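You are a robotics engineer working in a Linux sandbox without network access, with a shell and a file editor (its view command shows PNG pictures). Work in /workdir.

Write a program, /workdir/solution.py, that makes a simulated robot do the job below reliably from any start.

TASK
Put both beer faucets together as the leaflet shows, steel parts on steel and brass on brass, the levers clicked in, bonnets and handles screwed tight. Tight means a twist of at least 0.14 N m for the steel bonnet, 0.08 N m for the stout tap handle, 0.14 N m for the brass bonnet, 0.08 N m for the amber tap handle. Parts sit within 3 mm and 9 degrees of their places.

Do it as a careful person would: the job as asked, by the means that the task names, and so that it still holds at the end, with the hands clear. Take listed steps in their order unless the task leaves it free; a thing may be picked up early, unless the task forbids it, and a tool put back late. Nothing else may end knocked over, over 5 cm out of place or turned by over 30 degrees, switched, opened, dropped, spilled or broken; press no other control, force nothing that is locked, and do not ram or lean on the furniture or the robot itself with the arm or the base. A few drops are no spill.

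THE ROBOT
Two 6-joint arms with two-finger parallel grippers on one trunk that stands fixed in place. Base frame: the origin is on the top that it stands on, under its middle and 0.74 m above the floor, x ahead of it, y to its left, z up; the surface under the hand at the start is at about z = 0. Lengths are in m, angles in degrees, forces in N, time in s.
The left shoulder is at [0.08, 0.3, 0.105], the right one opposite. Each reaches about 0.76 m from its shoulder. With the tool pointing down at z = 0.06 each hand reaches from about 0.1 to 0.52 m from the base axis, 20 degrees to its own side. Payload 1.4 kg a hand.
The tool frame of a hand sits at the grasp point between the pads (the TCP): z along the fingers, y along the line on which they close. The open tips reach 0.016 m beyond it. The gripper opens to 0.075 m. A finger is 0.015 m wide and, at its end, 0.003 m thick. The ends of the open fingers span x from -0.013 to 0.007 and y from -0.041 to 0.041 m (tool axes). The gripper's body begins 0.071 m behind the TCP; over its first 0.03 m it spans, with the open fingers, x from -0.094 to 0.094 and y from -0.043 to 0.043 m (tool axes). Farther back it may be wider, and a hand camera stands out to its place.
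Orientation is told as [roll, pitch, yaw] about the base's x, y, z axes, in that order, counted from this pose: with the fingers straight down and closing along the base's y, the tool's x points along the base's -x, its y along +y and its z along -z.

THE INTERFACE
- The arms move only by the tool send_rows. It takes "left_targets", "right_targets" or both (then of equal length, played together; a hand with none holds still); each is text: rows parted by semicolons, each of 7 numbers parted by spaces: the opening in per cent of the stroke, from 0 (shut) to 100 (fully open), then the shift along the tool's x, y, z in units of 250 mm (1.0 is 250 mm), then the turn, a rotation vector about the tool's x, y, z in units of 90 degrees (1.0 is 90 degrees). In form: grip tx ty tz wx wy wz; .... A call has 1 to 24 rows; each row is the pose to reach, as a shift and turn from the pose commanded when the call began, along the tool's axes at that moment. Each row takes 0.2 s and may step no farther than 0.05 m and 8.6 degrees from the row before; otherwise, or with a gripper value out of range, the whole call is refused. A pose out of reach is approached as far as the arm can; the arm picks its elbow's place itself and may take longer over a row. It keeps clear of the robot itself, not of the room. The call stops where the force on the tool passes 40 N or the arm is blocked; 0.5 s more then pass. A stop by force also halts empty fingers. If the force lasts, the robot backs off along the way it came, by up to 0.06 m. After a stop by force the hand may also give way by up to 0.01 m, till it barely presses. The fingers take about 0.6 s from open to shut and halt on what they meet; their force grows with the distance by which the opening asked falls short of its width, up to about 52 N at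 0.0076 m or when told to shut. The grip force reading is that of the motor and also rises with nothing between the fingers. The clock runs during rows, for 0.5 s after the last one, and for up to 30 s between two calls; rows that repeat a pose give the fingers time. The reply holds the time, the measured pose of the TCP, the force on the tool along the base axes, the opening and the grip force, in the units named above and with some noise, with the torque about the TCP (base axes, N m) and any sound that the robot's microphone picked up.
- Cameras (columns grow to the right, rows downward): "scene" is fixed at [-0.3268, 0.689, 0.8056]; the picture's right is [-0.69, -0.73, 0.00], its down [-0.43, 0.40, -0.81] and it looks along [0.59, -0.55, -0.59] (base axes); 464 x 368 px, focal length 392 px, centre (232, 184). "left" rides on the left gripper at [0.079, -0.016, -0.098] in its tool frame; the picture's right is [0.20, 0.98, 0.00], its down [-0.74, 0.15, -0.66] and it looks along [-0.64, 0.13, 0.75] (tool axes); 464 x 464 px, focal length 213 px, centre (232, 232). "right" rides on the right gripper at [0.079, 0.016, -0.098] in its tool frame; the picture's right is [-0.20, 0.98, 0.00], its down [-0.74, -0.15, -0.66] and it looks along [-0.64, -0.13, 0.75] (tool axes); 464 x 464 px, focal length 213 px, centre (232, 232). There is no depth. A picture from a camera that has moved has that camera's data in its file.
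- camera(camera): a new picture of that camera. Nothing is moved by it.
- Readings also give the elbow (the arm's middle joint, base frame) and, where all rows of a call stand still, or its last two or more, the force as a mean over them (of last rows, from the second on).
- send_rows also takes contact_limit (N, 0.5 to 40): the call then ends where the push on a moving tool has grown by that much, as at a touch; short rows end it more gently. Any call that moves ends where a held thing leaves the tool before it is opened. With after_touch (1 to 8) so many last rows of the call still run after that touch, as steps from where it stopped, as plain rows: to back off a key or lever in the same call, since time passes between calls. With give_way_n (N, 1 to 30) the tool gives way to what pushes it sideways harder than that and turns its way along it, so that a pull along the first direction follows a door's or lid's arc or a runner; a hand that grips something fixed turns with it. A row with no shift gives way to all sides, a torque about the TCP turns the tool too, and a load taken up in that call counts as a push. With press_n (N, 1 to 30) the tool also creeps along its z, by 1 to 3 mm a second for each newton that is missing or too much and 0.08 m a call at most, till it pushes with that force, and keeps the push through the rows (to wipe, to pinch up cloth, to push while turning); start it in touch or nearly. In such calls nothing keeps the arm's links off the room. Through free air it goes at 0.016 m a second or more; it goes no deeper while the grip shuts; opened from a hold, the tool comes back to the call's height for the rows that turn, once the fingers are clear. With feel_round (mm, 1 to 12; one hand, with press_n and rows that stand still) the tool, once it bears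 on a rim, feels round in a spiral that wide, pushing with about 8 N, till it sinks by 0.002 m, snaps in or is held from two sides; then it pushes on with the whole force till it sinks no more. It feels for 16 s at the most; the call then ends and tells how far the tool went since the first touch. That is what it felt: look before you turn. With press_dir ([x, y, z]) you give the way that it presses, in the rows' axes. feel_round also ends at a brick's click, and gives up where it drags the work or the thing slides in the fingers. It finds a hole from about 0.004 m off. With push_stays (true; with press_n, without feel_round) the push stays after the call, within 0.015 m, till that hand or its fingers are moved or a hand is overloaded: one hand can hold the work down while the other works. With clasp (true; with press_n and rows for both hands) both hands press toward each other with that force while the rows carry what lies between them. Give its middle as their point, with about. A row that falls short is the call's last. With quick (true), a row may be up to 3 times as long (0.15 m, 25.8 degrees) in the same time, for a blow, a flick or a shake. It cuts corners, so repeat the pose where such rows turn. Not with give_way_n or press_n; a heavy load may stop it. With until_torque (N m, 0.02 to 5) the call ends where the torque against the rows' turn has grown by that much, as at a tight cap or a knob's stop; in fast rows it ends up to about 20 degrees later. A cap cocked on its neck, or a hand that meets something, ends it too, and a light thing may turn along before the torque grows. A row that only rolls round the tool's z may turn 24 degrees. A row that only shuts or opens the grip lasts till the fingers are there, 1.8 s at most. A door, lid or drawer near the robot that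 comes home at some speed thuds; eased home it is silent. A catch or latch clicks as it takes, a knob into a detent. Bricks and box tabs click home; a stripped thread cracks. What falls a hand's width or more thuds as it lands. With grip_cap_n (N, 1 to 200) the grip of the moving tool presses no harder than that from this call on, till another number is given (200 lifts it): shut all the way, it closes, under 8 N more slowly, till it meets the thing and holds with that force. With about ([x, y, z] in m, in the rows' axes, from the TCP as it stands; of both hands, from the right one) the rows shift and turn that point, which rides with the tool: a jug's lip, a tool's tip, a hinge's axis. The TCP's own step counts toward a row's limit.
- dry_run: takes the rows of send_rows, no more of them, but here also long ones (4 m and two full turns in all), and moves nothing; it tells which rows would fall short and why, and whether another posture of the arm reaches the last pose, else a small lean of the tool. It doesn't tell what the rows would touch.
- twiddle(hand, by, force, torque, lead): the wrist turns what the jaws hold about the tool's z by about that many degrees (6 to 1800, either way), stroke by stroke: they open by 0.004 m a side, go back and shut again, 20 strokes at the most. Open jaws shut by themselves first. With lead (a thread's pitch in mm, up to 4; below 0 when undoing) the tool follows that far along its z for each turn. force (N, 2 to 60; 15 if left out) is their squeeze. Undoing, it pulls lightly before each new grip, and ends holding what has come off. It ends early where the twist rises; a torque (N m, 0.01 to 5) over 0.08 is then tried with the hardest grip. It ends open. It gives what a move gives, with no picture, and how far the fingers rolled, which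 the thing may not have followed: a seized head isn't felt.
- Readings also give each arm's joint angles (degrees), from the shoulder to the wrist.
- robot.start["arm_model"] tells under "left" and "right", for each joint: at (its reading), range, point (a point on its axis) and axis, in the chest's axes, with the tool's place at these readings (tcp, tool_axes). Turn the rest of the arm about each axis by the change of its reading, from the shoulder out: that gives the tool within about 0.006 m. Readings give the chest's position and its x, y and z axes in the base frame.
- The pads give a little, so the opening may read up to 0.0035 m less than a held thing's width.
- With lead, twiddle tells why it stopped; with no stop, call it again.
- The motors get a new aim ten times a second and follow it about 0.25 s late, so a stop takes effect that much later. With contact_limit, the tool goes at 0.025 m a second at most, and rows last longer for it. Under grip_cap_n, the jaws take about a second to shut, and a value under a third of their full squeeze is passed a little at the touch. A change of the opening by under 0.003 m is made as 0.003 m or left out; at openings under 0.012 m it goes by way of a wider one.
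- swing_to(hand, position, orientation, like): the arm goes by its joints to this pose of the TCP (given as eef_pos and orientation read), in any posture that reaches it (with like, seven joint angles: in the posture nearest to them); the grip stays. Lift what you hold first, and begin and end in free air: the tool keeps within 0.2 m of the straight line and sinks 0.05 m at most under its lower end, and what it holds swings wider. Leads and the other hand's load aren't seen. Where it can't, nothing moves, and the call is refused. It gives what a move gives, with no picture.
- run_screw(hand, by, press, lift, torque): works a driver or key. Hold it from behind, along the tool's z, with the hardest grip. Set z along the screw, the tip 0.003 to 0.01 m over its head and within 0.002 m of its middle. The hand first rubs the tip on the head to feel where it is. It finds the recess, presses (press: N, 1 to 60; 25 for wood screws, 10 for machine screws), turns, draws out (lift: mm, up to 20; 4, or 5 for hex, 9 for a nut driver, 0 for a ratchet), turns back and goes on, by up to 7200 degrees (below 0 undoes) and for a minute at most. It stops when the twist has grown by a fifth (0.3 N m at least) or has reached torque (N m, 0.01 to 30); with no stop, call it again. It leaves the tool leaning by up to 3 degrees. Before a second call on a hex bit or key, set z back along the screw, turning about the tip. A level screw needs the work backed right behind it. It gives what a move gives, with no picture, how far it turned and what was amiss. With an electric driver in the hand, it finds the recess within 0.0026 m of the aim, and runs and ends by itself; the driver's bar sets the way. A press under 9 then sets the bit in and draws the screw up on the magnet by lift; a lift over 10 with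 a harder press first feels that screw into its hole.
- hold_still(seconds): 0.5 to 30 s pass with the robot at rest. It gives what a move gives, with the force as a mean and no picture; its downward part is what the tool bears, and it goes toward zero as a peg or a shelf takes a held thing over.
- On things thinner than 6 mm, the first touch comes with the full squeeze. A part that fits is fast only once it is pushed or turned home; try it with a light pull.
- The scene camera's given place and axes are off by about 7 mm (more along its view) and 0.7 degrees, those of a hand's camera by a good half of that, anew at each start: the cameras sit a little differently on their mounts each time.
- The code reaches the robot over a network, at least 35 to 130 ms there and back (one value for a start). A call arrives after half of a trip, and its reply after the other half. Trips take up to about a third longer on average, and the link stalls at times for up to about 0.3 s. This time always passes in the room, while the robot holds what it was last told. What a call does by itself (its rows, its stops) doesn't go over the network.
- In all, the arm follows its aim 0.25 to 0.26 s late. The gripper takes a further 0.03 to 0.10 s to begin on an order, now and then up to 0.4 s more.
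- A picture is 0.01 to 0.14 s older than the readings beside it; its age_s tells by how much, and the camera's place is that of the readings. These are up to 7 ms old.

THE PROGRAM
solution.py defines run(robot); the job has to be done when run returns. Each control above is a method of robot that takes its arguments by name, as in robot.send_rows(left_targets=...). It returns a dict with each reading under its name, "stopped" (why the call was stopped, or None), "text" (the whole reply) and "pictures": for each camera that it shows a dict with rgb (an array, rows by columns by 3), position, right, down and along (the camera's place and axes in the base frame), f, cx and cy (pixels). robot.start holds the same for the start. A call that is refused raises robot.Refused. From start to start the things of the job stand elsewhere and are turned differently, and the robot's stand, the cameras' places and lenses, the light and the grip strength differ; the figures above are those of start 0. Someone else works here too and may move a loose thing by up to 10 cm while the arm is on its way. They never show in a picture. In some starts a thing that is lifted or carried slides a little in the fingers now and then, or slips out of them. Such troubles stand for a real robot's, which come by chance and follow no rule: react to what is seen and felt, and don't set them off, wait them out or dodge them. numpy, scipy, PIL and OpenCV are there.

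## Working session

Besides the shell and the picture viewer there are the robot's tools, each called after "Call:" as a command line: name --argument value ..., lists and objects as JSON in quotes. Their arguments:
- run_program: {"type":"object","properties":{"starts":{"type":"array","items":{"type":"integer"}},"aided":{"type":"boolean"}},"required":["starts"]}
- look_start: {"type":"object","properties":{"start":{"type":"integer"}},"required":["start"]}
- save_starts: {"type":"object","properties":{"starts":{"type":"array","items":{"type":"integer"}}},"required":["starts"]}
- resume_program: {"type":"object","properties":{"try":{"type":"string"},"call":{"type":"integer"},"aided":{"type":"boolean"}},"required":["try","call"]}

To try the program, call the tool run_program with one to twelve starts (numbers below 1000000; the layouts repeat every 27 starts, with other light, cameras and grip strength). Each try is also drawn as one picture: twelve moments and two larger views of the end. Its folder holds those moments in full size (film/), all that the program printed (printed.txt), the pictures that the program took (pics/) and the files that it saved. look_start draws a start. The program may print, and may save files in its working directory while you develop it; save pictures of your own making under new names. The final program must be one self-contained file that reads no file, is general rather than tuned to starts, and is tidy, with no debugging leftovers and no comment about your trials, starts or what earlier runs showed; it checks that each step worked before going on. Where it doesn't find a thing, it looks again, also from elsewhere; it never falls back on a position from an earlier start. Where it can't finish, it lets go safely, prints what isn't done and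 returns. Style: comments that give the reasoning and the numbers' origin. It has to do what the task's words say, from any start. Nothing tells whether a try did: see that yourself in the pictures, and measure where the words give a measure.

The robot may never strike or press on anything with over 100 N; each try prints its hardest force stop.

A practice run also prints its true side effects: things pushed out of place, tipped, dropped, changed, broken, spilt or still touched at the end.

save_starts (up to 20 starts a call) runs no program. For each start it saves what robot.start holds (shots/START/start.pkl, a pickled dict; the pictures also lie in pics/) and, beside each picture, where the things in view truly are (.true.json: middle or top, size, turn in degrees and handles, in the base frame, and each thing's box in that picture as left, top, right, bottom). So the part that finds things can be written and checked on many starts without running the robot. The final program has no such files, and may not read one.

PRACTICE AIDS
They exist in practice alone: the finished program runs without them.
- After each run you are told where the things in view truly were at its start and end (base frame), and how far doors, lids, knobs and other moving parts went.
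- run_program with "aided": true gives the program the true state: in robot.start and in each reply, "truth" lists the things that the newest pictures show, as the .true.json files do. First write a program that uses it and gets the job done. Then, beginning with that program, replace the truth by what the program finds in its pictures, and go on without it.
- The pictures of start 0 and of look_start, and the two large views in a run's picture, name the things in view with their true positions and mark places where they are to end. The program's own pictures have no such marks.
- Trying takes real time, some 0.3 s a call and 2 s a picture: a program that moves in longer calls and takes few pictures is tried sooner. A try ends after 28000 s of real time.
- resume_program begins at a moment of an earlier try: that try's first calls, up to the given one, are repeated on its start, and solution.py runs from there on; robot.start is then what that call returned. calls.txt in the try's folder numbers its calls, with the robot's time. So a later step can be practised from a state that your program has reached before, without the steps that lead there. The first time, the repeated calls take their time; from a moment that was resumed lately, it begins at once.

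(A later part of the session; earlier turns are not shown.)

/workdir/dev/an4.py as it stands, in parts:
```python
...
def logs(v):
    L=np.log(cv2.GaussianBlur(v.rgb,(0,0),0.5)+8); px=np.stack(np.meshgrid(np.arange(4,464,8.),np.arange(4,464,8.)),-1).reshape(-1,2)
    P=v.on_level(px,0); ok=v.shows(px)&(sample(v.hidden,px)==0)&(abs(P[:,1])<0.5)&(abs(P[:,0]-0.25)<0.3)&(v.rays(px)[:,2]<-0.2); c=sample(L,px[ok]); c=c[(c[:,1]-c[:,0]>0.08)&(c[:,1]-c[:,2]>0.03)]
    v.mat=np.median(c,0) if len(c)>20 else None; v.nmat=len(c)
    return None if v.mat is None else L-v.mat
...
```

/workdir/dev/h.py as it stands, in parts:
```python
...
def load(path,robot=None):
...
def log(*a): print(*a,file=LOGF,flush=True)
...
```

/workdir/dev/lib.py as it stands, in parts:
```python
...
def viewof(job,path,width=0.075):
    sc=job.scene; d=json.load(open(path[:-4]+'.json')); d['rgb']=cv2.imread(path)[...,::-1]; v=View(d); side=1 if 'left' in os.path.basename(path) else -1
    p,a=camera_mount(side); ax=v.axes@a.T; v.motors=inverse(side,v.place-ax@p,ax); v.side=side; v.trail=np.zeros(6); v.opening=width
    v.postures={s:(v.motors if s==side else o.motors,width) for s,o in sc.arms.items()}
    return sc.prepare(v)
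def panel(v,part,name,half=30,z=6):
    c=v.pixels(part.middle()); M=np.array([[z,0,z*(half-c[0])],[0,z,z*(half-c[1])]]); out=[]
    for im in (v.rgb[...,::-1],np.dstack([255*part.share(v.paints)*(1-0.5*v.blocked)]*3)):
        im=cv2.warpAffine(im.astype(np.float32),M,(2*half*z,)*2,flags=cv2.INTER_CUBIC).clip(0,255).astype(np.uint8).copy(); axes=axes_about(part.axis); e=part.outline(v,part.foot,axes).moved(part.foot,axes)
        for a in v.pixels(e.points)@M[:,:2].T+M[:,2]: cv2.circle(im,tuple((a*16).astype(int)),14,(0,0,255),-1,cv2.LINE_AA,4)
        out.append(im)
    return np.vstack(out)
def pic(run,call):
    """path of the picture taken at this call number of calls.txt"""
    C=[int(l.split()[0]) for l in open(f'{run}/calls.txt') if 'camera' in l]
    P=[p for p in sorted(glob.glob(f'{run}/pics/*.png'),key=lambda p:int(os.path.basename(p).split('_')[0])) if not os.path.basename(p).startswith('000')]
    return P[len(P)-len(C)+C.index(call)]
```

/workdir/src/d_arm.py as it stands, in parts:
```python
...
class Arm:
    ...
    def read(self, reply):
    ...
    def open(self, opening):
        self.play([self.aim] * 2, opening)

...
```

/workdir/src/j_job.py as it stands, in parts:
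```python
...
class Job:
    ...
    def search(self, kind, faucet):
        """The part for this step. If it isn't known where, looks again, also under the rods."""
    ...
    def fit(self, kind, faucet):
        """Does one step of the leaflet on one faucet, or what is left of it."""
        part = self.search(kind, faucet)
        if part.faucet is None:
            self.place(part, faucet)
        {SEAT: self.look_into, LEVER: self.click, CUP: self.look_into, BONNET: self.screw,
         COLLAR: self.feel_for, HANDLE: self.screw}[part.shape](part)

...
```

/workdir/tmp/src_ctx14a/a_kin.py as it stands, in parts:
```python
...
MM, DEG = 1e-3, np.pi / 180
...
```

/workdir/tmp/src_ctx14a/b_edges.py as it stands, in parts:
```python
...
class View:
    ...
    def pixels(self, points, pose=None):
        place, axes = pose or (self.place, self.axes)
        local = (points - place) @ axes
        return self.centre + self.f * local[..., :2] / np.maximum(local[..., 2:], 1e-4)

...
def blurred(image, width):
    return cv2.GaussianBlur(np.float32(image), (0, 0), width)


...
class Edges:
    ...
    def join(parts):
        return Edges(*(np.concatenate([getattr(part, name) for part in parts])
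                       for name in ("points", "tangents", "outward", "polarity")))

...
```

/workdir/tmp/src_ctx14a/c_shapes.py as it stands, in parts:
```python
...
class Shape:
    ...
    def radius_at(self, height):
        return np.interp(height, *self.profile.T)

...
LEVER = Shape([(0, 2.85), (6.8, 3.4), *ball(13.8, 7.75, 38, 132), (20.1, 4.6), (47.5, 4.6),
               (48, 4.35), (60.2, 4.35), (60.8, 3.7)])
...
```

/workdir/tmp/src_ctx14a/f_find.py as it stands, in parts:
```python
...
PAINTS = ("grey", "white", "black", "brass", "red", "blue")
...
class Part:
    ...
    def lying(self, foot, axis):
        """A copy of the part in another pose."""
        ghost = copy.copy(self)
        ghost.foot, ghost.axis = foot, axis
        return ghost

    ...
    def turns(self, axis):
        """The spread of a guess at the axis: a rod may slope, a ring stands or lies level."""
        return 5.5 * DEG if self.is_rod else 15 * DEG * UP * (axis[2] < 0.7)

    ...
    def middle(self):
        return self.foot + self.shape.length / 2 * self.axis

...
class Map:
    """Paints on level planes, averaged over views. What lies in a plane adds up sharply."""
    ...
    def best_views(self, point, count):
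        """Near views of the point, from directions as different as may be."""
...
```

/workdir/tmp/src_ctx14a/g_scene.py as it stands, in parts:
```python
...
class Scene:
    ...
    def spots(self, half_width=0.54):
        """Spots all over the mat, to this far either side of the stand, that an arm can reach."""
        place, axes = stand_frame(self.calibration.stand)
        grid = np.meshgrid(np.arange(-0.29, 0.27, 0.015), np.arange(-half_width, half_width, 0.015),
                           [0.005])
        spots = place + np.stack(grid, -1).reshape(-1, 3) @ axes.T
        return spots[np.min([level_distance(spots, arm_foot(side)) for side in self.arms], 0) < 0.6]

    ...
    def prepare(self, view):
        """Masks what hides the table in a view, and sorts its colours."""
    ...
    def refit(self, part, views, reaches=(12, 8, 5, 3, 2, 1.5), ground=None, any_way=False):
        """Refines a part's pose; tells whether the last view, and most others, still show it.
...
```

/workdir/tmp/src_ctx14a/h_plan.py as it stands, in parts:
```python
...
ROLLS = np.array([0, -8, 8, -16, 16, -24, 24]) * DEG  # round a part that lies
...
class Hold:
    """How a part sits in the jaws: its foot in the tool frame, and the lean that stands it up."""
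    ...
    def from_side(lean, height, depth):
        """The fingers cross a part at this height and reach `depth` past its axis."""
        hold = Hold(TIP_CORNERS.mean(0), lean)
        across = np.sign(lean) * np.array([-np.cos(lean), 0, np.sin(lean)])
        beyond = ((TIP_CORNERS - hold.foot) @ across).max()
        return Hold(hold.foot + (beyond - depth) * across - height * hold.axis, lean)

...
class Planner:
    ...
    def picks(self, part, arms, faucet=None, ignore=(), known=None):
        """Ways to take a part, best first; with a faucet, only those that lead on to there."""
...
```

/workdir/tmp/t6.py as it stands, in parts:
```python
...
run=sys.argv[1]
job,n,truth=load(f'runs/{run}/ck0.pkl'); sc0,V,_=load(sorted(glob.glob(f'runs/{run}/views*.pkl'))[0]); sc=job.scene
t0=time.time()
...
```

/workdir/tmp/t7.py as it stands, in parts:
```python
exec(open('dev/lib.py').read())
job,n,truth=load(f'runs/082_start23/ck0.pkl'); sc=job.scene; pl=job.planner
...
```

View /workdir/tmp/m.png

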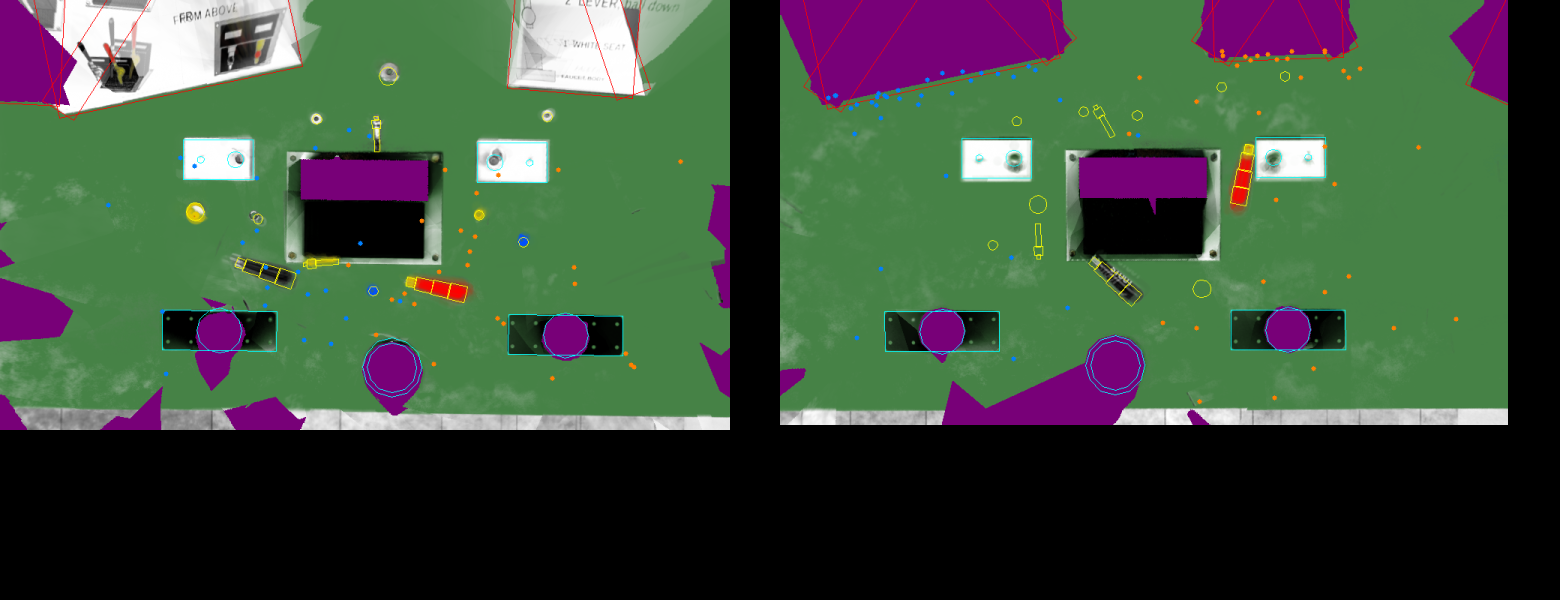

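View /workdir/tmp/n.png

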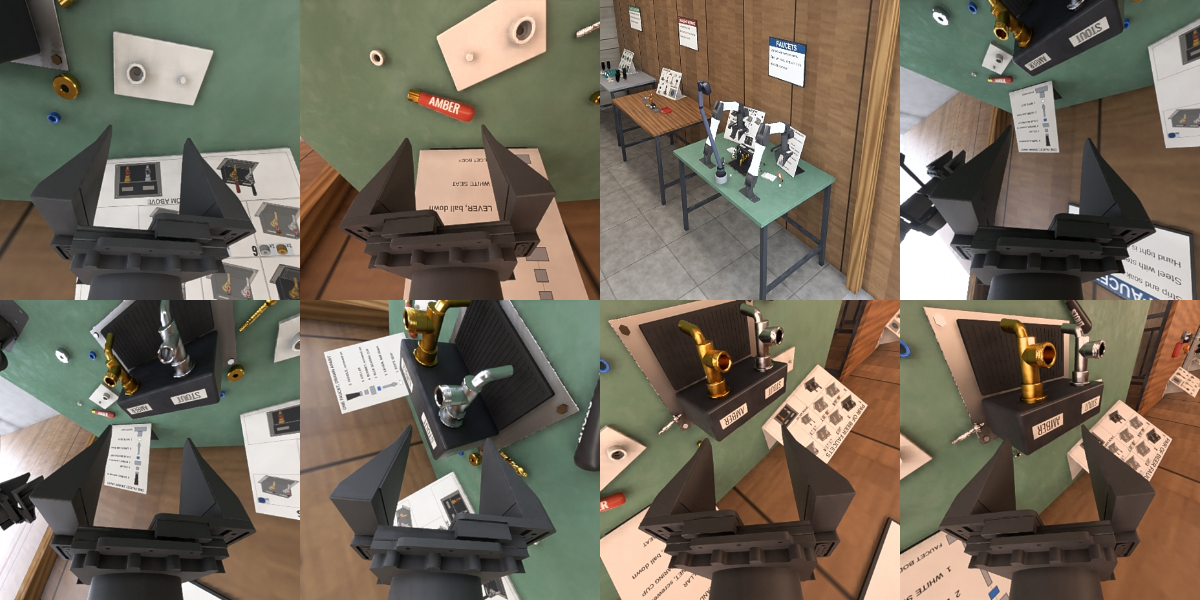

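Call:
save_starts --starts '[200,201,202,203,204,205,206,207,208,209,210,211,212,213,214,215,216,217,218,219]'

```text
shots/200: start.pkl, pics/000_scene.true.json, pics/000_right.true.json, pics/000_left.true.json
shots/201: start.pkl, pics/000_scene.true.json, pics/000_right.true.json, pics/000_left.true.json
shots/202: start.pkl, pics/000_scene.true.json, pics/000_right.true.json, pics/000_left.true.json
shots/203: start.pkl, pics/000_scene.true.json, pics/000_right.true.json, pics/000_left.true.json
shots/204: start.pkl, pics/000_scene.true.json, pics/000_right.true.json, pics/000_left.true.json
shots/205: start.pkl, pics/000_scene.true.json, pics/000_right.true.json, pics/000_left.true.json
shots/206: start.pkl, pics/000_scene.true.json, pics/000_right.true.json, pics/000_left.true.json
shots/207: start.pkl, pics/000_scene.true.json, pics/000_right.true.json, pics/000_left.true.json
shots/208: start.pkl, pics/000_scene.true.json, pics/000_right.true.json, pics/000_left.true.json
shots/209: start.pkl, pics/000_scene.true.json, pics/000_right.true.json, pics/000_left.true.json
shots/210: start.pkl, pics/000_scene.true.json, pics/000_right.true.json, pics/000_left.true.json
shots/211: start.pkl, pics/000_scene.true.json, pics/000_right.true.json, pics/000_left.true.json
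shots/212: start.pkl, pics/000_scene.true.json, pics/000_right.true.json, pics/000_left.true.json
shots/213: start.pkl, pics/000_scene.true.json, pics/000_right.true.json, pics/000_left.true.json
shots/214: start.pkl, pics/000_scene.true.json, pics/000_right.true.json, pics/000_left.true.json
shots/215: start.pkl, pics/000_scene.true.json, pics/000_right.true.json, pics/000_left.true.json
shots/216: start.pkl, pics/000_scene.true.json, pics/000_right.true.json, pics/000_left.true.json
shots/217: start.pkl, pics/000_scene.true.json, pics/000_right.true.json, pics/000_left.true.json
shots/218: start.pkl, pics/000_scene.true.json, pics/000_right.true.json, pics/000_left.true.json
shots/219: start.pkl, pics/000_scene.true.json, pics/000_right.true.json, pics/000_left.true.json
```

```bash
cd /workdir && cat > tmp/t9.py <<'E'
exec(open('dev/lib.py').read())
run,f,name=sys.argv[1:4]
job,n,_=load(f'runs/{run}/{f}'); sc=job.scene; p=[q for q in job.scene.parts if q.name==name][0]
sc0,V,_=load(sorted(glob.glob(f'runs/{run}/views*.pkl'),key=os.path.getmtime)[0])
V=[sc.prepare(v) for v in V]
m=Map(V,sc.spots()); W=m.best_views(p.middle(),6); print(p.fit(W,p.foot,p.axis,4*MM,p.turns(p.axis),(4,3,3,2,1.5)))
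rows=[]
for v in W:
    c=v.pixels(p.middle()); z=2; h=55
    M=np.array([[z,0,z*(h-c[0])],[0,z,z*(h-c[1])]]); cut=lambda im:cv2.warpAffine(im,M,(2*h*z,)*2,flags=cv2.INTER_CUBIC)
    g=lambda k:cv2.cvtColor(cut(v.paints[...,k]),cv2.COLOR_GRAY2BGR)
    rows.append(np.vstack([cut(v.rgb[...,::-1].copy()),g(0),g(2),cv2.cvtColor(cut(v.blocked*255),cv2.COLOR_GRAY2BGR)]))
cv2.imwrite('tmp/m.png',np.hstack(rows))
E
python3 tmp/t9.py 085_start55 ck0.pkl "stout handle"
```

```text
(array([0.18, 0.04, 0.01]), array([-0.67, -0.74, -0.01]), array([0.37, 0.34, 0.81, 0.41, 0.44, 0.45]))
```

View /workdir/tmp/m.png

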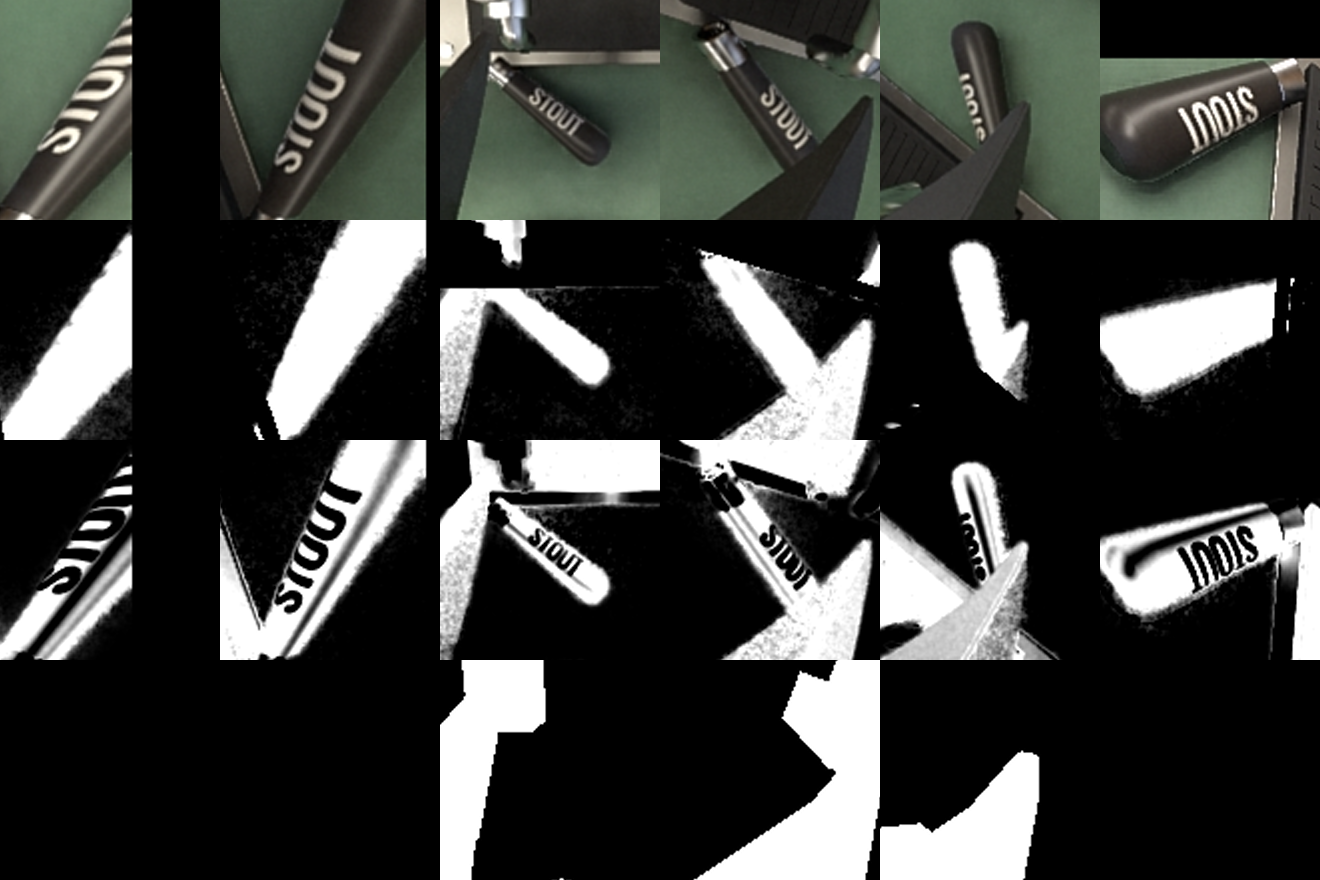

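```bash
cd /workdir && cat dev/lib.py; cat runs/085_start55/pics/$(ls runs/085_start55/pics | grep json | sed -n 40p); sed -n '/^def camera_mount/,/^def /p' src/a_kin.py; ls runs/085_start55/pics | grep png | tail -110 | tr '\n' ' '; sed -n '945,960p' runs/085_start55/calls.txt; wc -l runs/085_start55/calls.txt
```

```text
import glob,sys
sys.path.insert(0,'/workdir/dev')
for _f in sorted(glob.glob('/workdir/src/*.py'))+['/workdir/dev/h.py']: exec(compile(open(_f).read(),_f,'exec'))
import plot
if 'Job' not in globals():
    class Job: pass
def use(f): exec(compile(open('/workdir/dev/'+f).read().split('\nif __name__')[0].split('\n',1)[1],f,'exec'),globals())
def ld(k,name='sur'):
    job,n,truth=load(f'/workdir/ck/{name}_{k}.pkl'); job.truth=truth
    for v in getattr(job,'views',[]): v.rgb=v.rgb.astype(np.float32)
    return job
import json
def viewof(job,path,width=0.075):
    sc=job.scene; d=json.load(open(path[:-4]+'.json')); d['rgb']=cv2.imread(path)[...,::-1]; v=View(d); side=1 if 'left' in os.path.basename(path) else -1
    p,a=camera_mount(side); ax=v.axes@a.T; v.motors=inverse(side,v.place-ax@p,ax); v.side=side; v.trail=np.zeros(6); v.opening=width
    v.postures={s:(v.motors if s==side else o.motors,width) for s,o in sc.arms.items()}
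    return sc.prepare(v)
def panel(v,part,name,half=30,z=6):
    c=v.pixels(part.middle()); M=np.array([[z,0,z*(half-c[0])],[0,z,z*(half-c[1])]]); out=[]
    for im in (v.rgb[...,::-1],np.dstack([255*part.share(v.paints)*(1-0.5*v.blocked)]*3)):
        im=cv2.warpAffine(im.astype(np.float32),M,(2*half*z,)*2,flags=cv2.INTER_CUBIC).clip(0,255).astype(np.uint8).copy(); axes=axes_about(part.axis); e=part.outline(v,part.foot,axes).moved(part.foot,axes)
        for a in v.pixels(e.points)@M[:,:2].T+M[:,2]: cv2.circle(im,tuple((a*16).astype(int)),14,(0,0,255),-1,cv2.LINE_AA,4)
        out.append(im)
    return np.vstack(out)
def pic(run,call):
    """path of the picture taken at this call number of calls.txt"""
    C=[int(l.split()[0]) for l in open(f'{run}/calls.txt') if 'camera' in l]
    P=[p for p in sorted(glob.glob(f'{run}/pics/*.png'),key=lambda p:int(os.path.basename(p).split('_')[0])) if not os.path.basename(p).startswith('000')]
    return P[len(P)-len(C)+C.index(call)]
{"position": [0.1907, 0.1767, 0.2392], "right": [-0.8625, 0.5058, 0.0135], "down": [0.4588, 0.7704, 0.4428], "along": [0.2136, 0.3882, -0.8965], "f": 212.9, "cx": 232.0, "cy": 232.0, "age_s": 0.033}def camera_mount(side, error=np.zeros(6)):
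    """A hand camera's place and axes (right, down, along) in the tool frame.

    `error` is its shift and turn from the nominal mount that the interface states.
    """
    along = unit(np.array([-0.643, 0.1332 * side, 0.7541]))
    right = unit(np.array([along[1], -along[0], 0.0]))
    axes = np.stack([right, np.cross(along, right), along], 1)
    return np.array([0.0786, -0.0163 * side, -0.098]) + error[:3], from_rotvec(error[3:]) @ axes
1324_right.png 1327_right.png 1330_right.png 1334_right.png 1337_right.png 133_left.png 1341_right.png 1344_right.png 1347_right.png 1352_left.png 1355_left.png 1358_left.png 1361_left.png 1364_left.png 1370_right.png 1373_right.png 1378_left.png 1381_left.png 138_left.png 141_left.png 146_left.png 149_left.png 156_right.png 159_right.png 163_right.png 167_right.png 171_right.png 175_right.png 180_right.png 184_right.png 189_right.png 192_right.png 198_left.png 201_left.png 207_left.png 216_left.png 222_left.png 242_left.png 243_left.png 249_right.png 252_right.png 258_right.png 267_right.png 272_right.png 287_right.png 288_right.png 294_left.png 297_left.png 304_left.png 313_left.png 325_left.png 329_left.png 334_left.png 343_left.png 350_left.png 387_left.png 390_left.png 393_left.png 398_left.png 410_left.png 416_left.png 452_left.png 455_left.png 459_left.png 466_left.png 477_left.png 482_left.png 498_left.png 499_left.png 504_right.png 507_right.png 513_right.png 522_right.png 527_right.png 540_right.png 541_right.png 542_scene.png 545_right.png 548_right.png 554_right.png 565_right.png 570_right.png 697_right.png 702_left.png 705_left.png 711_left.png 729_left.png 732_left.png 735_left.png 738_left.png 741_left.png 744_left.png 747_left.png 750_left.png 754_left.png 760_left.png 769_left.png 774_left.png 898_right.png 903_left.png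 906_left.png 912_left.png 921_left.png 927_left.png 948_left.png 953_right.png 956_right.png 962_right.png 977_right.png 983_right.png 945 1547.7 s send_rows
946 1549.5 s send_rows
947 1549.6 s camera
948 1550.5 s dry_run
949 1553.5 s send_rows
950 1553.8 s dry_run
951 1559.2 s send_rows
952 1560.3 s send_rows
953 1560.4 s camera
954 1560.7 s dry_run
955 1563.2 s send_rows
956 1563.3 s camera
957 1563.8 s dry_run
958 1568.0 s send_rows
959 1568.2 s camera
960 1568.4 s dry_run
1315 runs/085_start55/calls.txt
```

```bash
cd /workdir && cat > tmp/t10.py <<'E'
exec(open('dev/lib.py').read())
run='runs/085_start55'
job,n,_=load(f'{run}/mis956.pkl'); sc=job.scene; p=[q for q in sc.parts if q.name=='stout handle'][0]
V=[viewof(job,pic(run,c),0.03) for c in (953,956)]
out=[]
for paints in (('black',),('black','grey')):
    p.paints=[PAINTS.index(x) for x in paints]
    f,a,c=p.fit(V,p.foot,p.axis,[5*MM,5*MM,1.2*MM],p.turns(p.axis),(12,8,5,3,2,1.5),slack=[1.5*MM,.4*MM]); print(f/MM,a,c)
    out+=[panel(v,p.lying(f,a),'',85,2) for v in V]
cv2.imwrite('tmp/m.png',np.hstack(out))
E
python3 tmp/t10.py
```

```text
[177.44  44.95  15.43] [-0.65 -0.76 -0.02] [0.22 0.26]
[177.77  45.01  15.79] [-0.67 -0.74 -0.  ] [0.58 0.44]
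```

View /workdir/tmp/m.png

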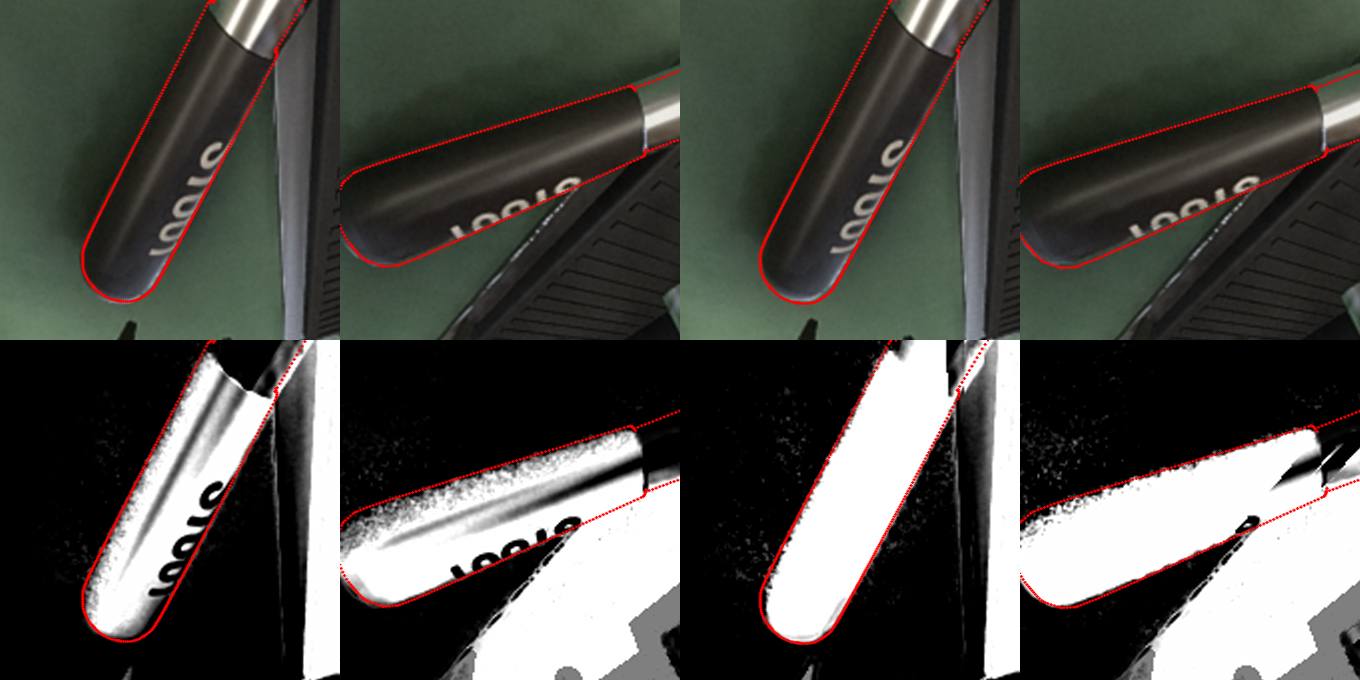

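```bash
cd /workdir && cat > tmp/t11.py <<'E'
import re,glob,numpy as np,collections
D=collections.defaultdict(list); F=collections.defaultdict(list)
for lg in sorted(glob.glob('runs/0[6-8]*/log.txt')):
    t=open(lg).read()
    for m in re.finditer(r'refit (\w+ \w+) \[.*?\] \[(.*?)\]\n(?:refit[^\n]*\n)?felt',t):
        D[m.group(1).replace('first ','').replace('second ','')].append((np.nanmedian(np.array(m.group(2).split(),float)),lg[5:-8]))
    for m in re.finditer(r'find (\w+ \w+) (\S+)',t.split('CK 0')[0] if 'CK 0' in t else ''):
        F[m.group(1).replace('first ','').replace('second ','')].append((float(m.group(2)),lg[5:-8]))
for X in (D,F):
  for k,v in X.items():
    v.sort(); print(f'{k:14s} n={len(v)} med {v[len(v)//2][0]:.2f} low:',' '.join(f'{a:.2f}({b.replace("_start","/")})' for a,b in v[:4]))
  print()
E
python3 tmp/t11.py
cat > tmp/t12.py <<'E'
exec(open('dev/lib.py').read())
out=[]
for f in sorted(glob.glob('shots/*/pics/000_left.png')+glob.glob('shots/*/pics/000_right.png')+glob.glob('runs/0[6-8]*/pics/000_left.png')+glob.glob('runs/0[6-8]*/pics/000_right.png')):
    key=(re.search(r'(?:shots/|start)(\d+)',f).group(1),f[-9:-4])
    if key in [o[0] for o in out]: continue
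    im=cv2.imread(f)[...,::-1]; logs=np.log(blurred(im,1.5)+8)[10:200:3,10:-10:3].reshape(-1,3); t=logs[:,::2]-logs[:,1:2]
    g=t.sum(1); m=np.median(t[g<np.percentile(g,50)],0) ; sel=np.linalg.norm(t-m,axis=1)<0.07; m=np.median(t[sel],0)
    fing=np.log(blurred(im,1.5)+8)[345:365,200:260].reshape(-1,3); fg=np.median(fing[:,::2]-fing[:,1:2],0)
    out.append((key,m,np.exp(np.median(logs[sel,1]))-8,sel.mean(),fg))
print(len(out))
M=np.array([o[1] for o in out]); print(M.mean(0),M.std(0),M.min(0),M.max(0)); L=np.array([o[2] for o in out]); print(np.percentile(L,[0,5,50,95,100]))
for k in (0,1):
    for i in np.argsort(-M[:,k])[:5]: print(out[i])
G=np.array([o[4]-o[1] for o in out]); print(G.mean(0),G.std(0),G.min(0),G.max(0))
E
python3 tmp/t12.py
```

```text
amber handle   n=41 med 0.68 low: 0.54(075/32) 0.56(066/3) 0.58(066/3) 0.60(064/5)
seat           n=65 med 0.63 low: 0.51(069/30) 0.52(061/9) 0.53(069/30) 0.53(061/10)
steel lever    n=31 med 0.74 low: 0.59(072/32) 0.63(064/4) 0.64(075/32) 0.64(083/51)
brass lever    n=36 med 0.79 low: 0.45(083/51) 0.71(083/21) 0.73(072/32) 0.74(064/5)
cup            n=64 med 0.67 low: 0.56(061/9) 0.57(071/31) 0.58(061/13) 0.59(064/5)
steel bonnet   n=129 med 0.80 low: 0.45(073/32) 0.62(074/35) 0.63(074/27) 0.64(074/27)
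brass bonnet   n=128 med 0.81 low: 0.49(072/32) 0.54(073/32) 0.55(069/38) 0.61(069/38)
steel collar   n=35 med 0.90 low: 0.60(074/35) 0.69(073/32) 0.75(074/28) 0.82(074/35)
brass collar   n=35 med 0.67 low: 0.51(071/31) 0.54(061/9) 0.55(061/10) 0.55(069/38)
stout handle   n=37 med 0.50 low: 0.38(061/13) 0.41(075/37) 0.41(083/21) 0.42(064/11)

amber handle   n=36 med 0.73 low: 0.62(075/32) 0.64(082/21) 0.67(061/3) 0.67(074/28)
stout handle   n=36 med 0.52 low: 0.23(069/31) 0.30(064/4) 0.39(074/28) 0.42(061/13)
brass bonnet   n=37 med 0.66 low: 0.24(069/31) 0.41(075/32) 0.50(061/12) 0.53(061/13)
brass lever    n=36 med 0.72 low: 0.59(061/12) 0.60(083/51) 0.62(085/26) 0.63(072/32)
brass collar   n=36 med 0.61 low: 0.19(082/23) 0.34(083/48) 0.42(069/31) 0.43(071/31)
cup            n=72 med 0.79 low: 0.15(069/31) 0.19(061/3) 0.21(064/3) 0.21(069/30)
steel bonnet   n=36 med 0.80 low: 0.63(082/21) 0.67(064/11) 0.69(075/37) 0.72(071/33)
steel lever    n=36 med 0.76 low: 0.24(083/21) 0.29(083/48) 0.33(082/21) 0.59(069/29)
seat           n=72 med 0.66 low: 0.29(069/31) 0.39(069/38) 0.42(061/11) 0.43(064/4)
steel collar   n=36 med 0.80 low: 0.30(069/31) 0.70(061/13) 0.71(061/11) 0.71(064/4)

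136
[-0.19 -0.18] [0.04 0.04] [-0.3  -0.28] [-0.06 -0.1 ]
[ 91.72 108.25 135.65 162.21 194.87]
(('54', 'right'), array([-0.06, -0.26], dtype=float32), np.float32(121.88083), np.float64(0.7571790540540541), array([ 0.16, -0.12], dtype=float32))
(('1', '_left'), array([-0.1 , -0.25], dtype=float32), np.float32(138.58118), np.float64(0.8107052364864865), array([ 0.09, -0.11], dtype=float32))
(('56', '_left'), array([-0.1 , -0.23], dtype=float32), np.float32(138.6099), np.float64(0.7052364864864865), array([ 0.06, -0.07], dtype=float32))
(('30', 'right'), array([-0.11, -0.16], dtype=float32), np.float32(157.15305), np.float64(0.6991131756756757), array([ 0.08, -0.05], dtype=float32))
(('2', 'right'), array([-0.11, -0.2 ], dtype=float32), np.float32(116.27459), np.float64(0.7925464527027027), array([ 0.1 , -0.08], dtype=float32))
(('213', '_left'), array([-0.17, -0.1 ], dtype=float32), np.float32(167.88046), np.float64(0.6264780405405406), array([-0.02, -0.02], dtype=float32))
(('15', 'right'), array([-0.24, -0.1 ], dtype=float32), np.float32(121.12128), np.float64(0.7198057432432432), array([-0.05,  0.03], dtype=float32))
(('208', 'right'), array([-0.23, -0.11], dtype=float32), np.float32(150.03682), np.float64(0.8570523648648649), array([-0.03,  0.02], dtype=float32))
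(('39', '_left'), array([-0.25, -0.12], dtype=float32), np.float32(161.89214), np.float64(0.6984797297297297), array([-0.04, -0.03], dtype=float32))
(('214', '_left'), array([-0.23, -0.12], dtype=float32), np.float32(132.00204), np.float64(0.7204391891891891), array([-0.03,  0.03], dtype=float32))
[0.19 0.13] [0.03 0.03] [ 0.02 -0.14] [0.44 0.25]
```

```bash
cd /workdir && sed -n '/^def tool_axes/,/^def /p' src/a_kin.py; grep -n "LEVER\s*=\|HANDLE\s*=" -A4 src/c_shapes.py; cat > tmp/t13.py <<'E'
exec(open('dev/lib.py').read())
job,n,truth=load(f'runs/085_start26/ck2.pkl'); sc=job.scene; pl=job.planner
P={p.name:p for p in sc.parts}; p=P['steel lever']; print(p.foot,p.axis)
def ball_hold(lean,at,depth,bank):
    h=Hold.from_side(lean,at,depth); c=h.foot+at*h.axis; b=Hold(h.foot,lean,bank); b.foot=c-at*b.axis; return b
for at,depth in ((13.8,5),(22,3.8),(30,3.8),(38,3.8)):
  for bank in (0,20,35,50,70):
    holds_for=lambda part:[(ball_hold(l*DEG,at*MM,depth*MM,s*bank*DEG),ROLLS+np.pi*(l<0),2*LEVER.radius_at(at*MM)/np.cos(min(bank,50)*DEG*(at>15))+10*MM*np.tan(min(bank,50)*DEG)*(at>15),0) for l in (64,72,81,90,102,115,-64,-77,-90,-102,-115) for s in (1,-1)]
    L=pl.picks(p,sc.arms.values()); print(at,bank,len(L),[f'{q.arm.name} {q.hold.lean/DEG:.0f} {q.hold.bank/DEG:.0f} {q.merit:.2f}' for q in L[:3]])
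E
python3 tmp/t13.py
```

```text
def tool_axes(facing, lean, bank=0.0):
    """Tool axes with the fingers leaning from straight down toward the azimuth `facing`.

    The hand camera trails behind; the jaws close along a level line unless banked.
    """
    return turn(2, facing) @ turn(0, bank) @ turn(1, -np.asarray(lean)) @ FINGERS_DOWN


# ======================================================================================
# Arm kinematics. Lengths and ranges are those of robot.start["arm_model"]; `side` is +1
# for the left arm and -1 for its mirror image, the right one.
# ======================================================================================

UPPER_ARM, FOREARM, ELBOW_BEND, WRIST = 0.264, 0.2522, 13.76 * DEG, 0.074
TCP_FROM_WRIST = np.array([0.044, 0.0, 0.1662])
JOINT_MIN = np.array([-148, -88, 2, -88, 2, -118]) * DEG
JOINT_MAX = np.array([173, 118, 175, 88, 178, 118]) * DEG


def arm_foot(side):
98:LEVER = Shape([(0, 2.85), (6.8, 3.4), *ball(13.8, 7.75, 38, 132), (20.1, 4.6), (47.5, 4.6),
99-               (48, 4.35), (60.2, 4.35), (60.8, 3.7)])
100:HANDLE = Shape([(0, 7.8), (15, 7.8), (15.5, 8.75), (55, 11.65), (75, 13.05), (88, 13.85),
101-                (94, 13.95), (98, 12.9), (101.5, 10.3), (104, 5.5)])
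102-
103-
104-def lying_pose(shape, spot, yaw):
[0.45 0.03 0.01] [-1.   -0.03 -0.08]
13.8 0 0 []
13.8 20 0 []
13.8 35 17 ['left -102 35 0.38', 'left -102 35 0.36', 'right -102 -35 0.28']
13.8 50 36 ['left -102 50 0.65', 'left -102 50 0.55', 'right -102 -50 0.53']
13.8 70 114 ['left -102 70 0.80', 'left -115 70 0.78', 'right -102 -70 0.73']
22 0 0 []
22 20 0 []
22 35 20 ['left -102 35 0.23', 'right -102 -35 0.13', 'left -102 35 0.02']
22 50 36 ['left -102 50 0.65', 'left -102 50 0.63', 'right -102 -50 0.58']
22 70 83 ['left -102 70 0.80', 'left -115 70 0.78', 'right -102 -70 0.73']
30 0 0 []
30 20 1 ['left -115 20 -0.75']
30 35 14 ['left -102 35 0.02', 'right -102 -35 -0.06', 'left -102 35 -0.13']
30 50 34 ['left -115 50 0.58', 'left -102 50 0.55', 'left -115 50 0.52']
30 70 40 ['left -115 70 0.74', 'right -115 -70 0.70', 'left -115 70 0.61']
38 0 0 []
38 20 1 ['left -115 20 -0.46']
38 35 21 ['left -115 35 0.08', 'left -115 35 -0.05', 'left -102 35 -0.09']
38 50 33 ['left -115 50 0.61', 'left -115 50 0.53', 'right -115 -50 0.45']
38 70 9 ['right -115 -70 0.28', 'right -115 -70 0.26', 'right -115 -70 0.03']
```

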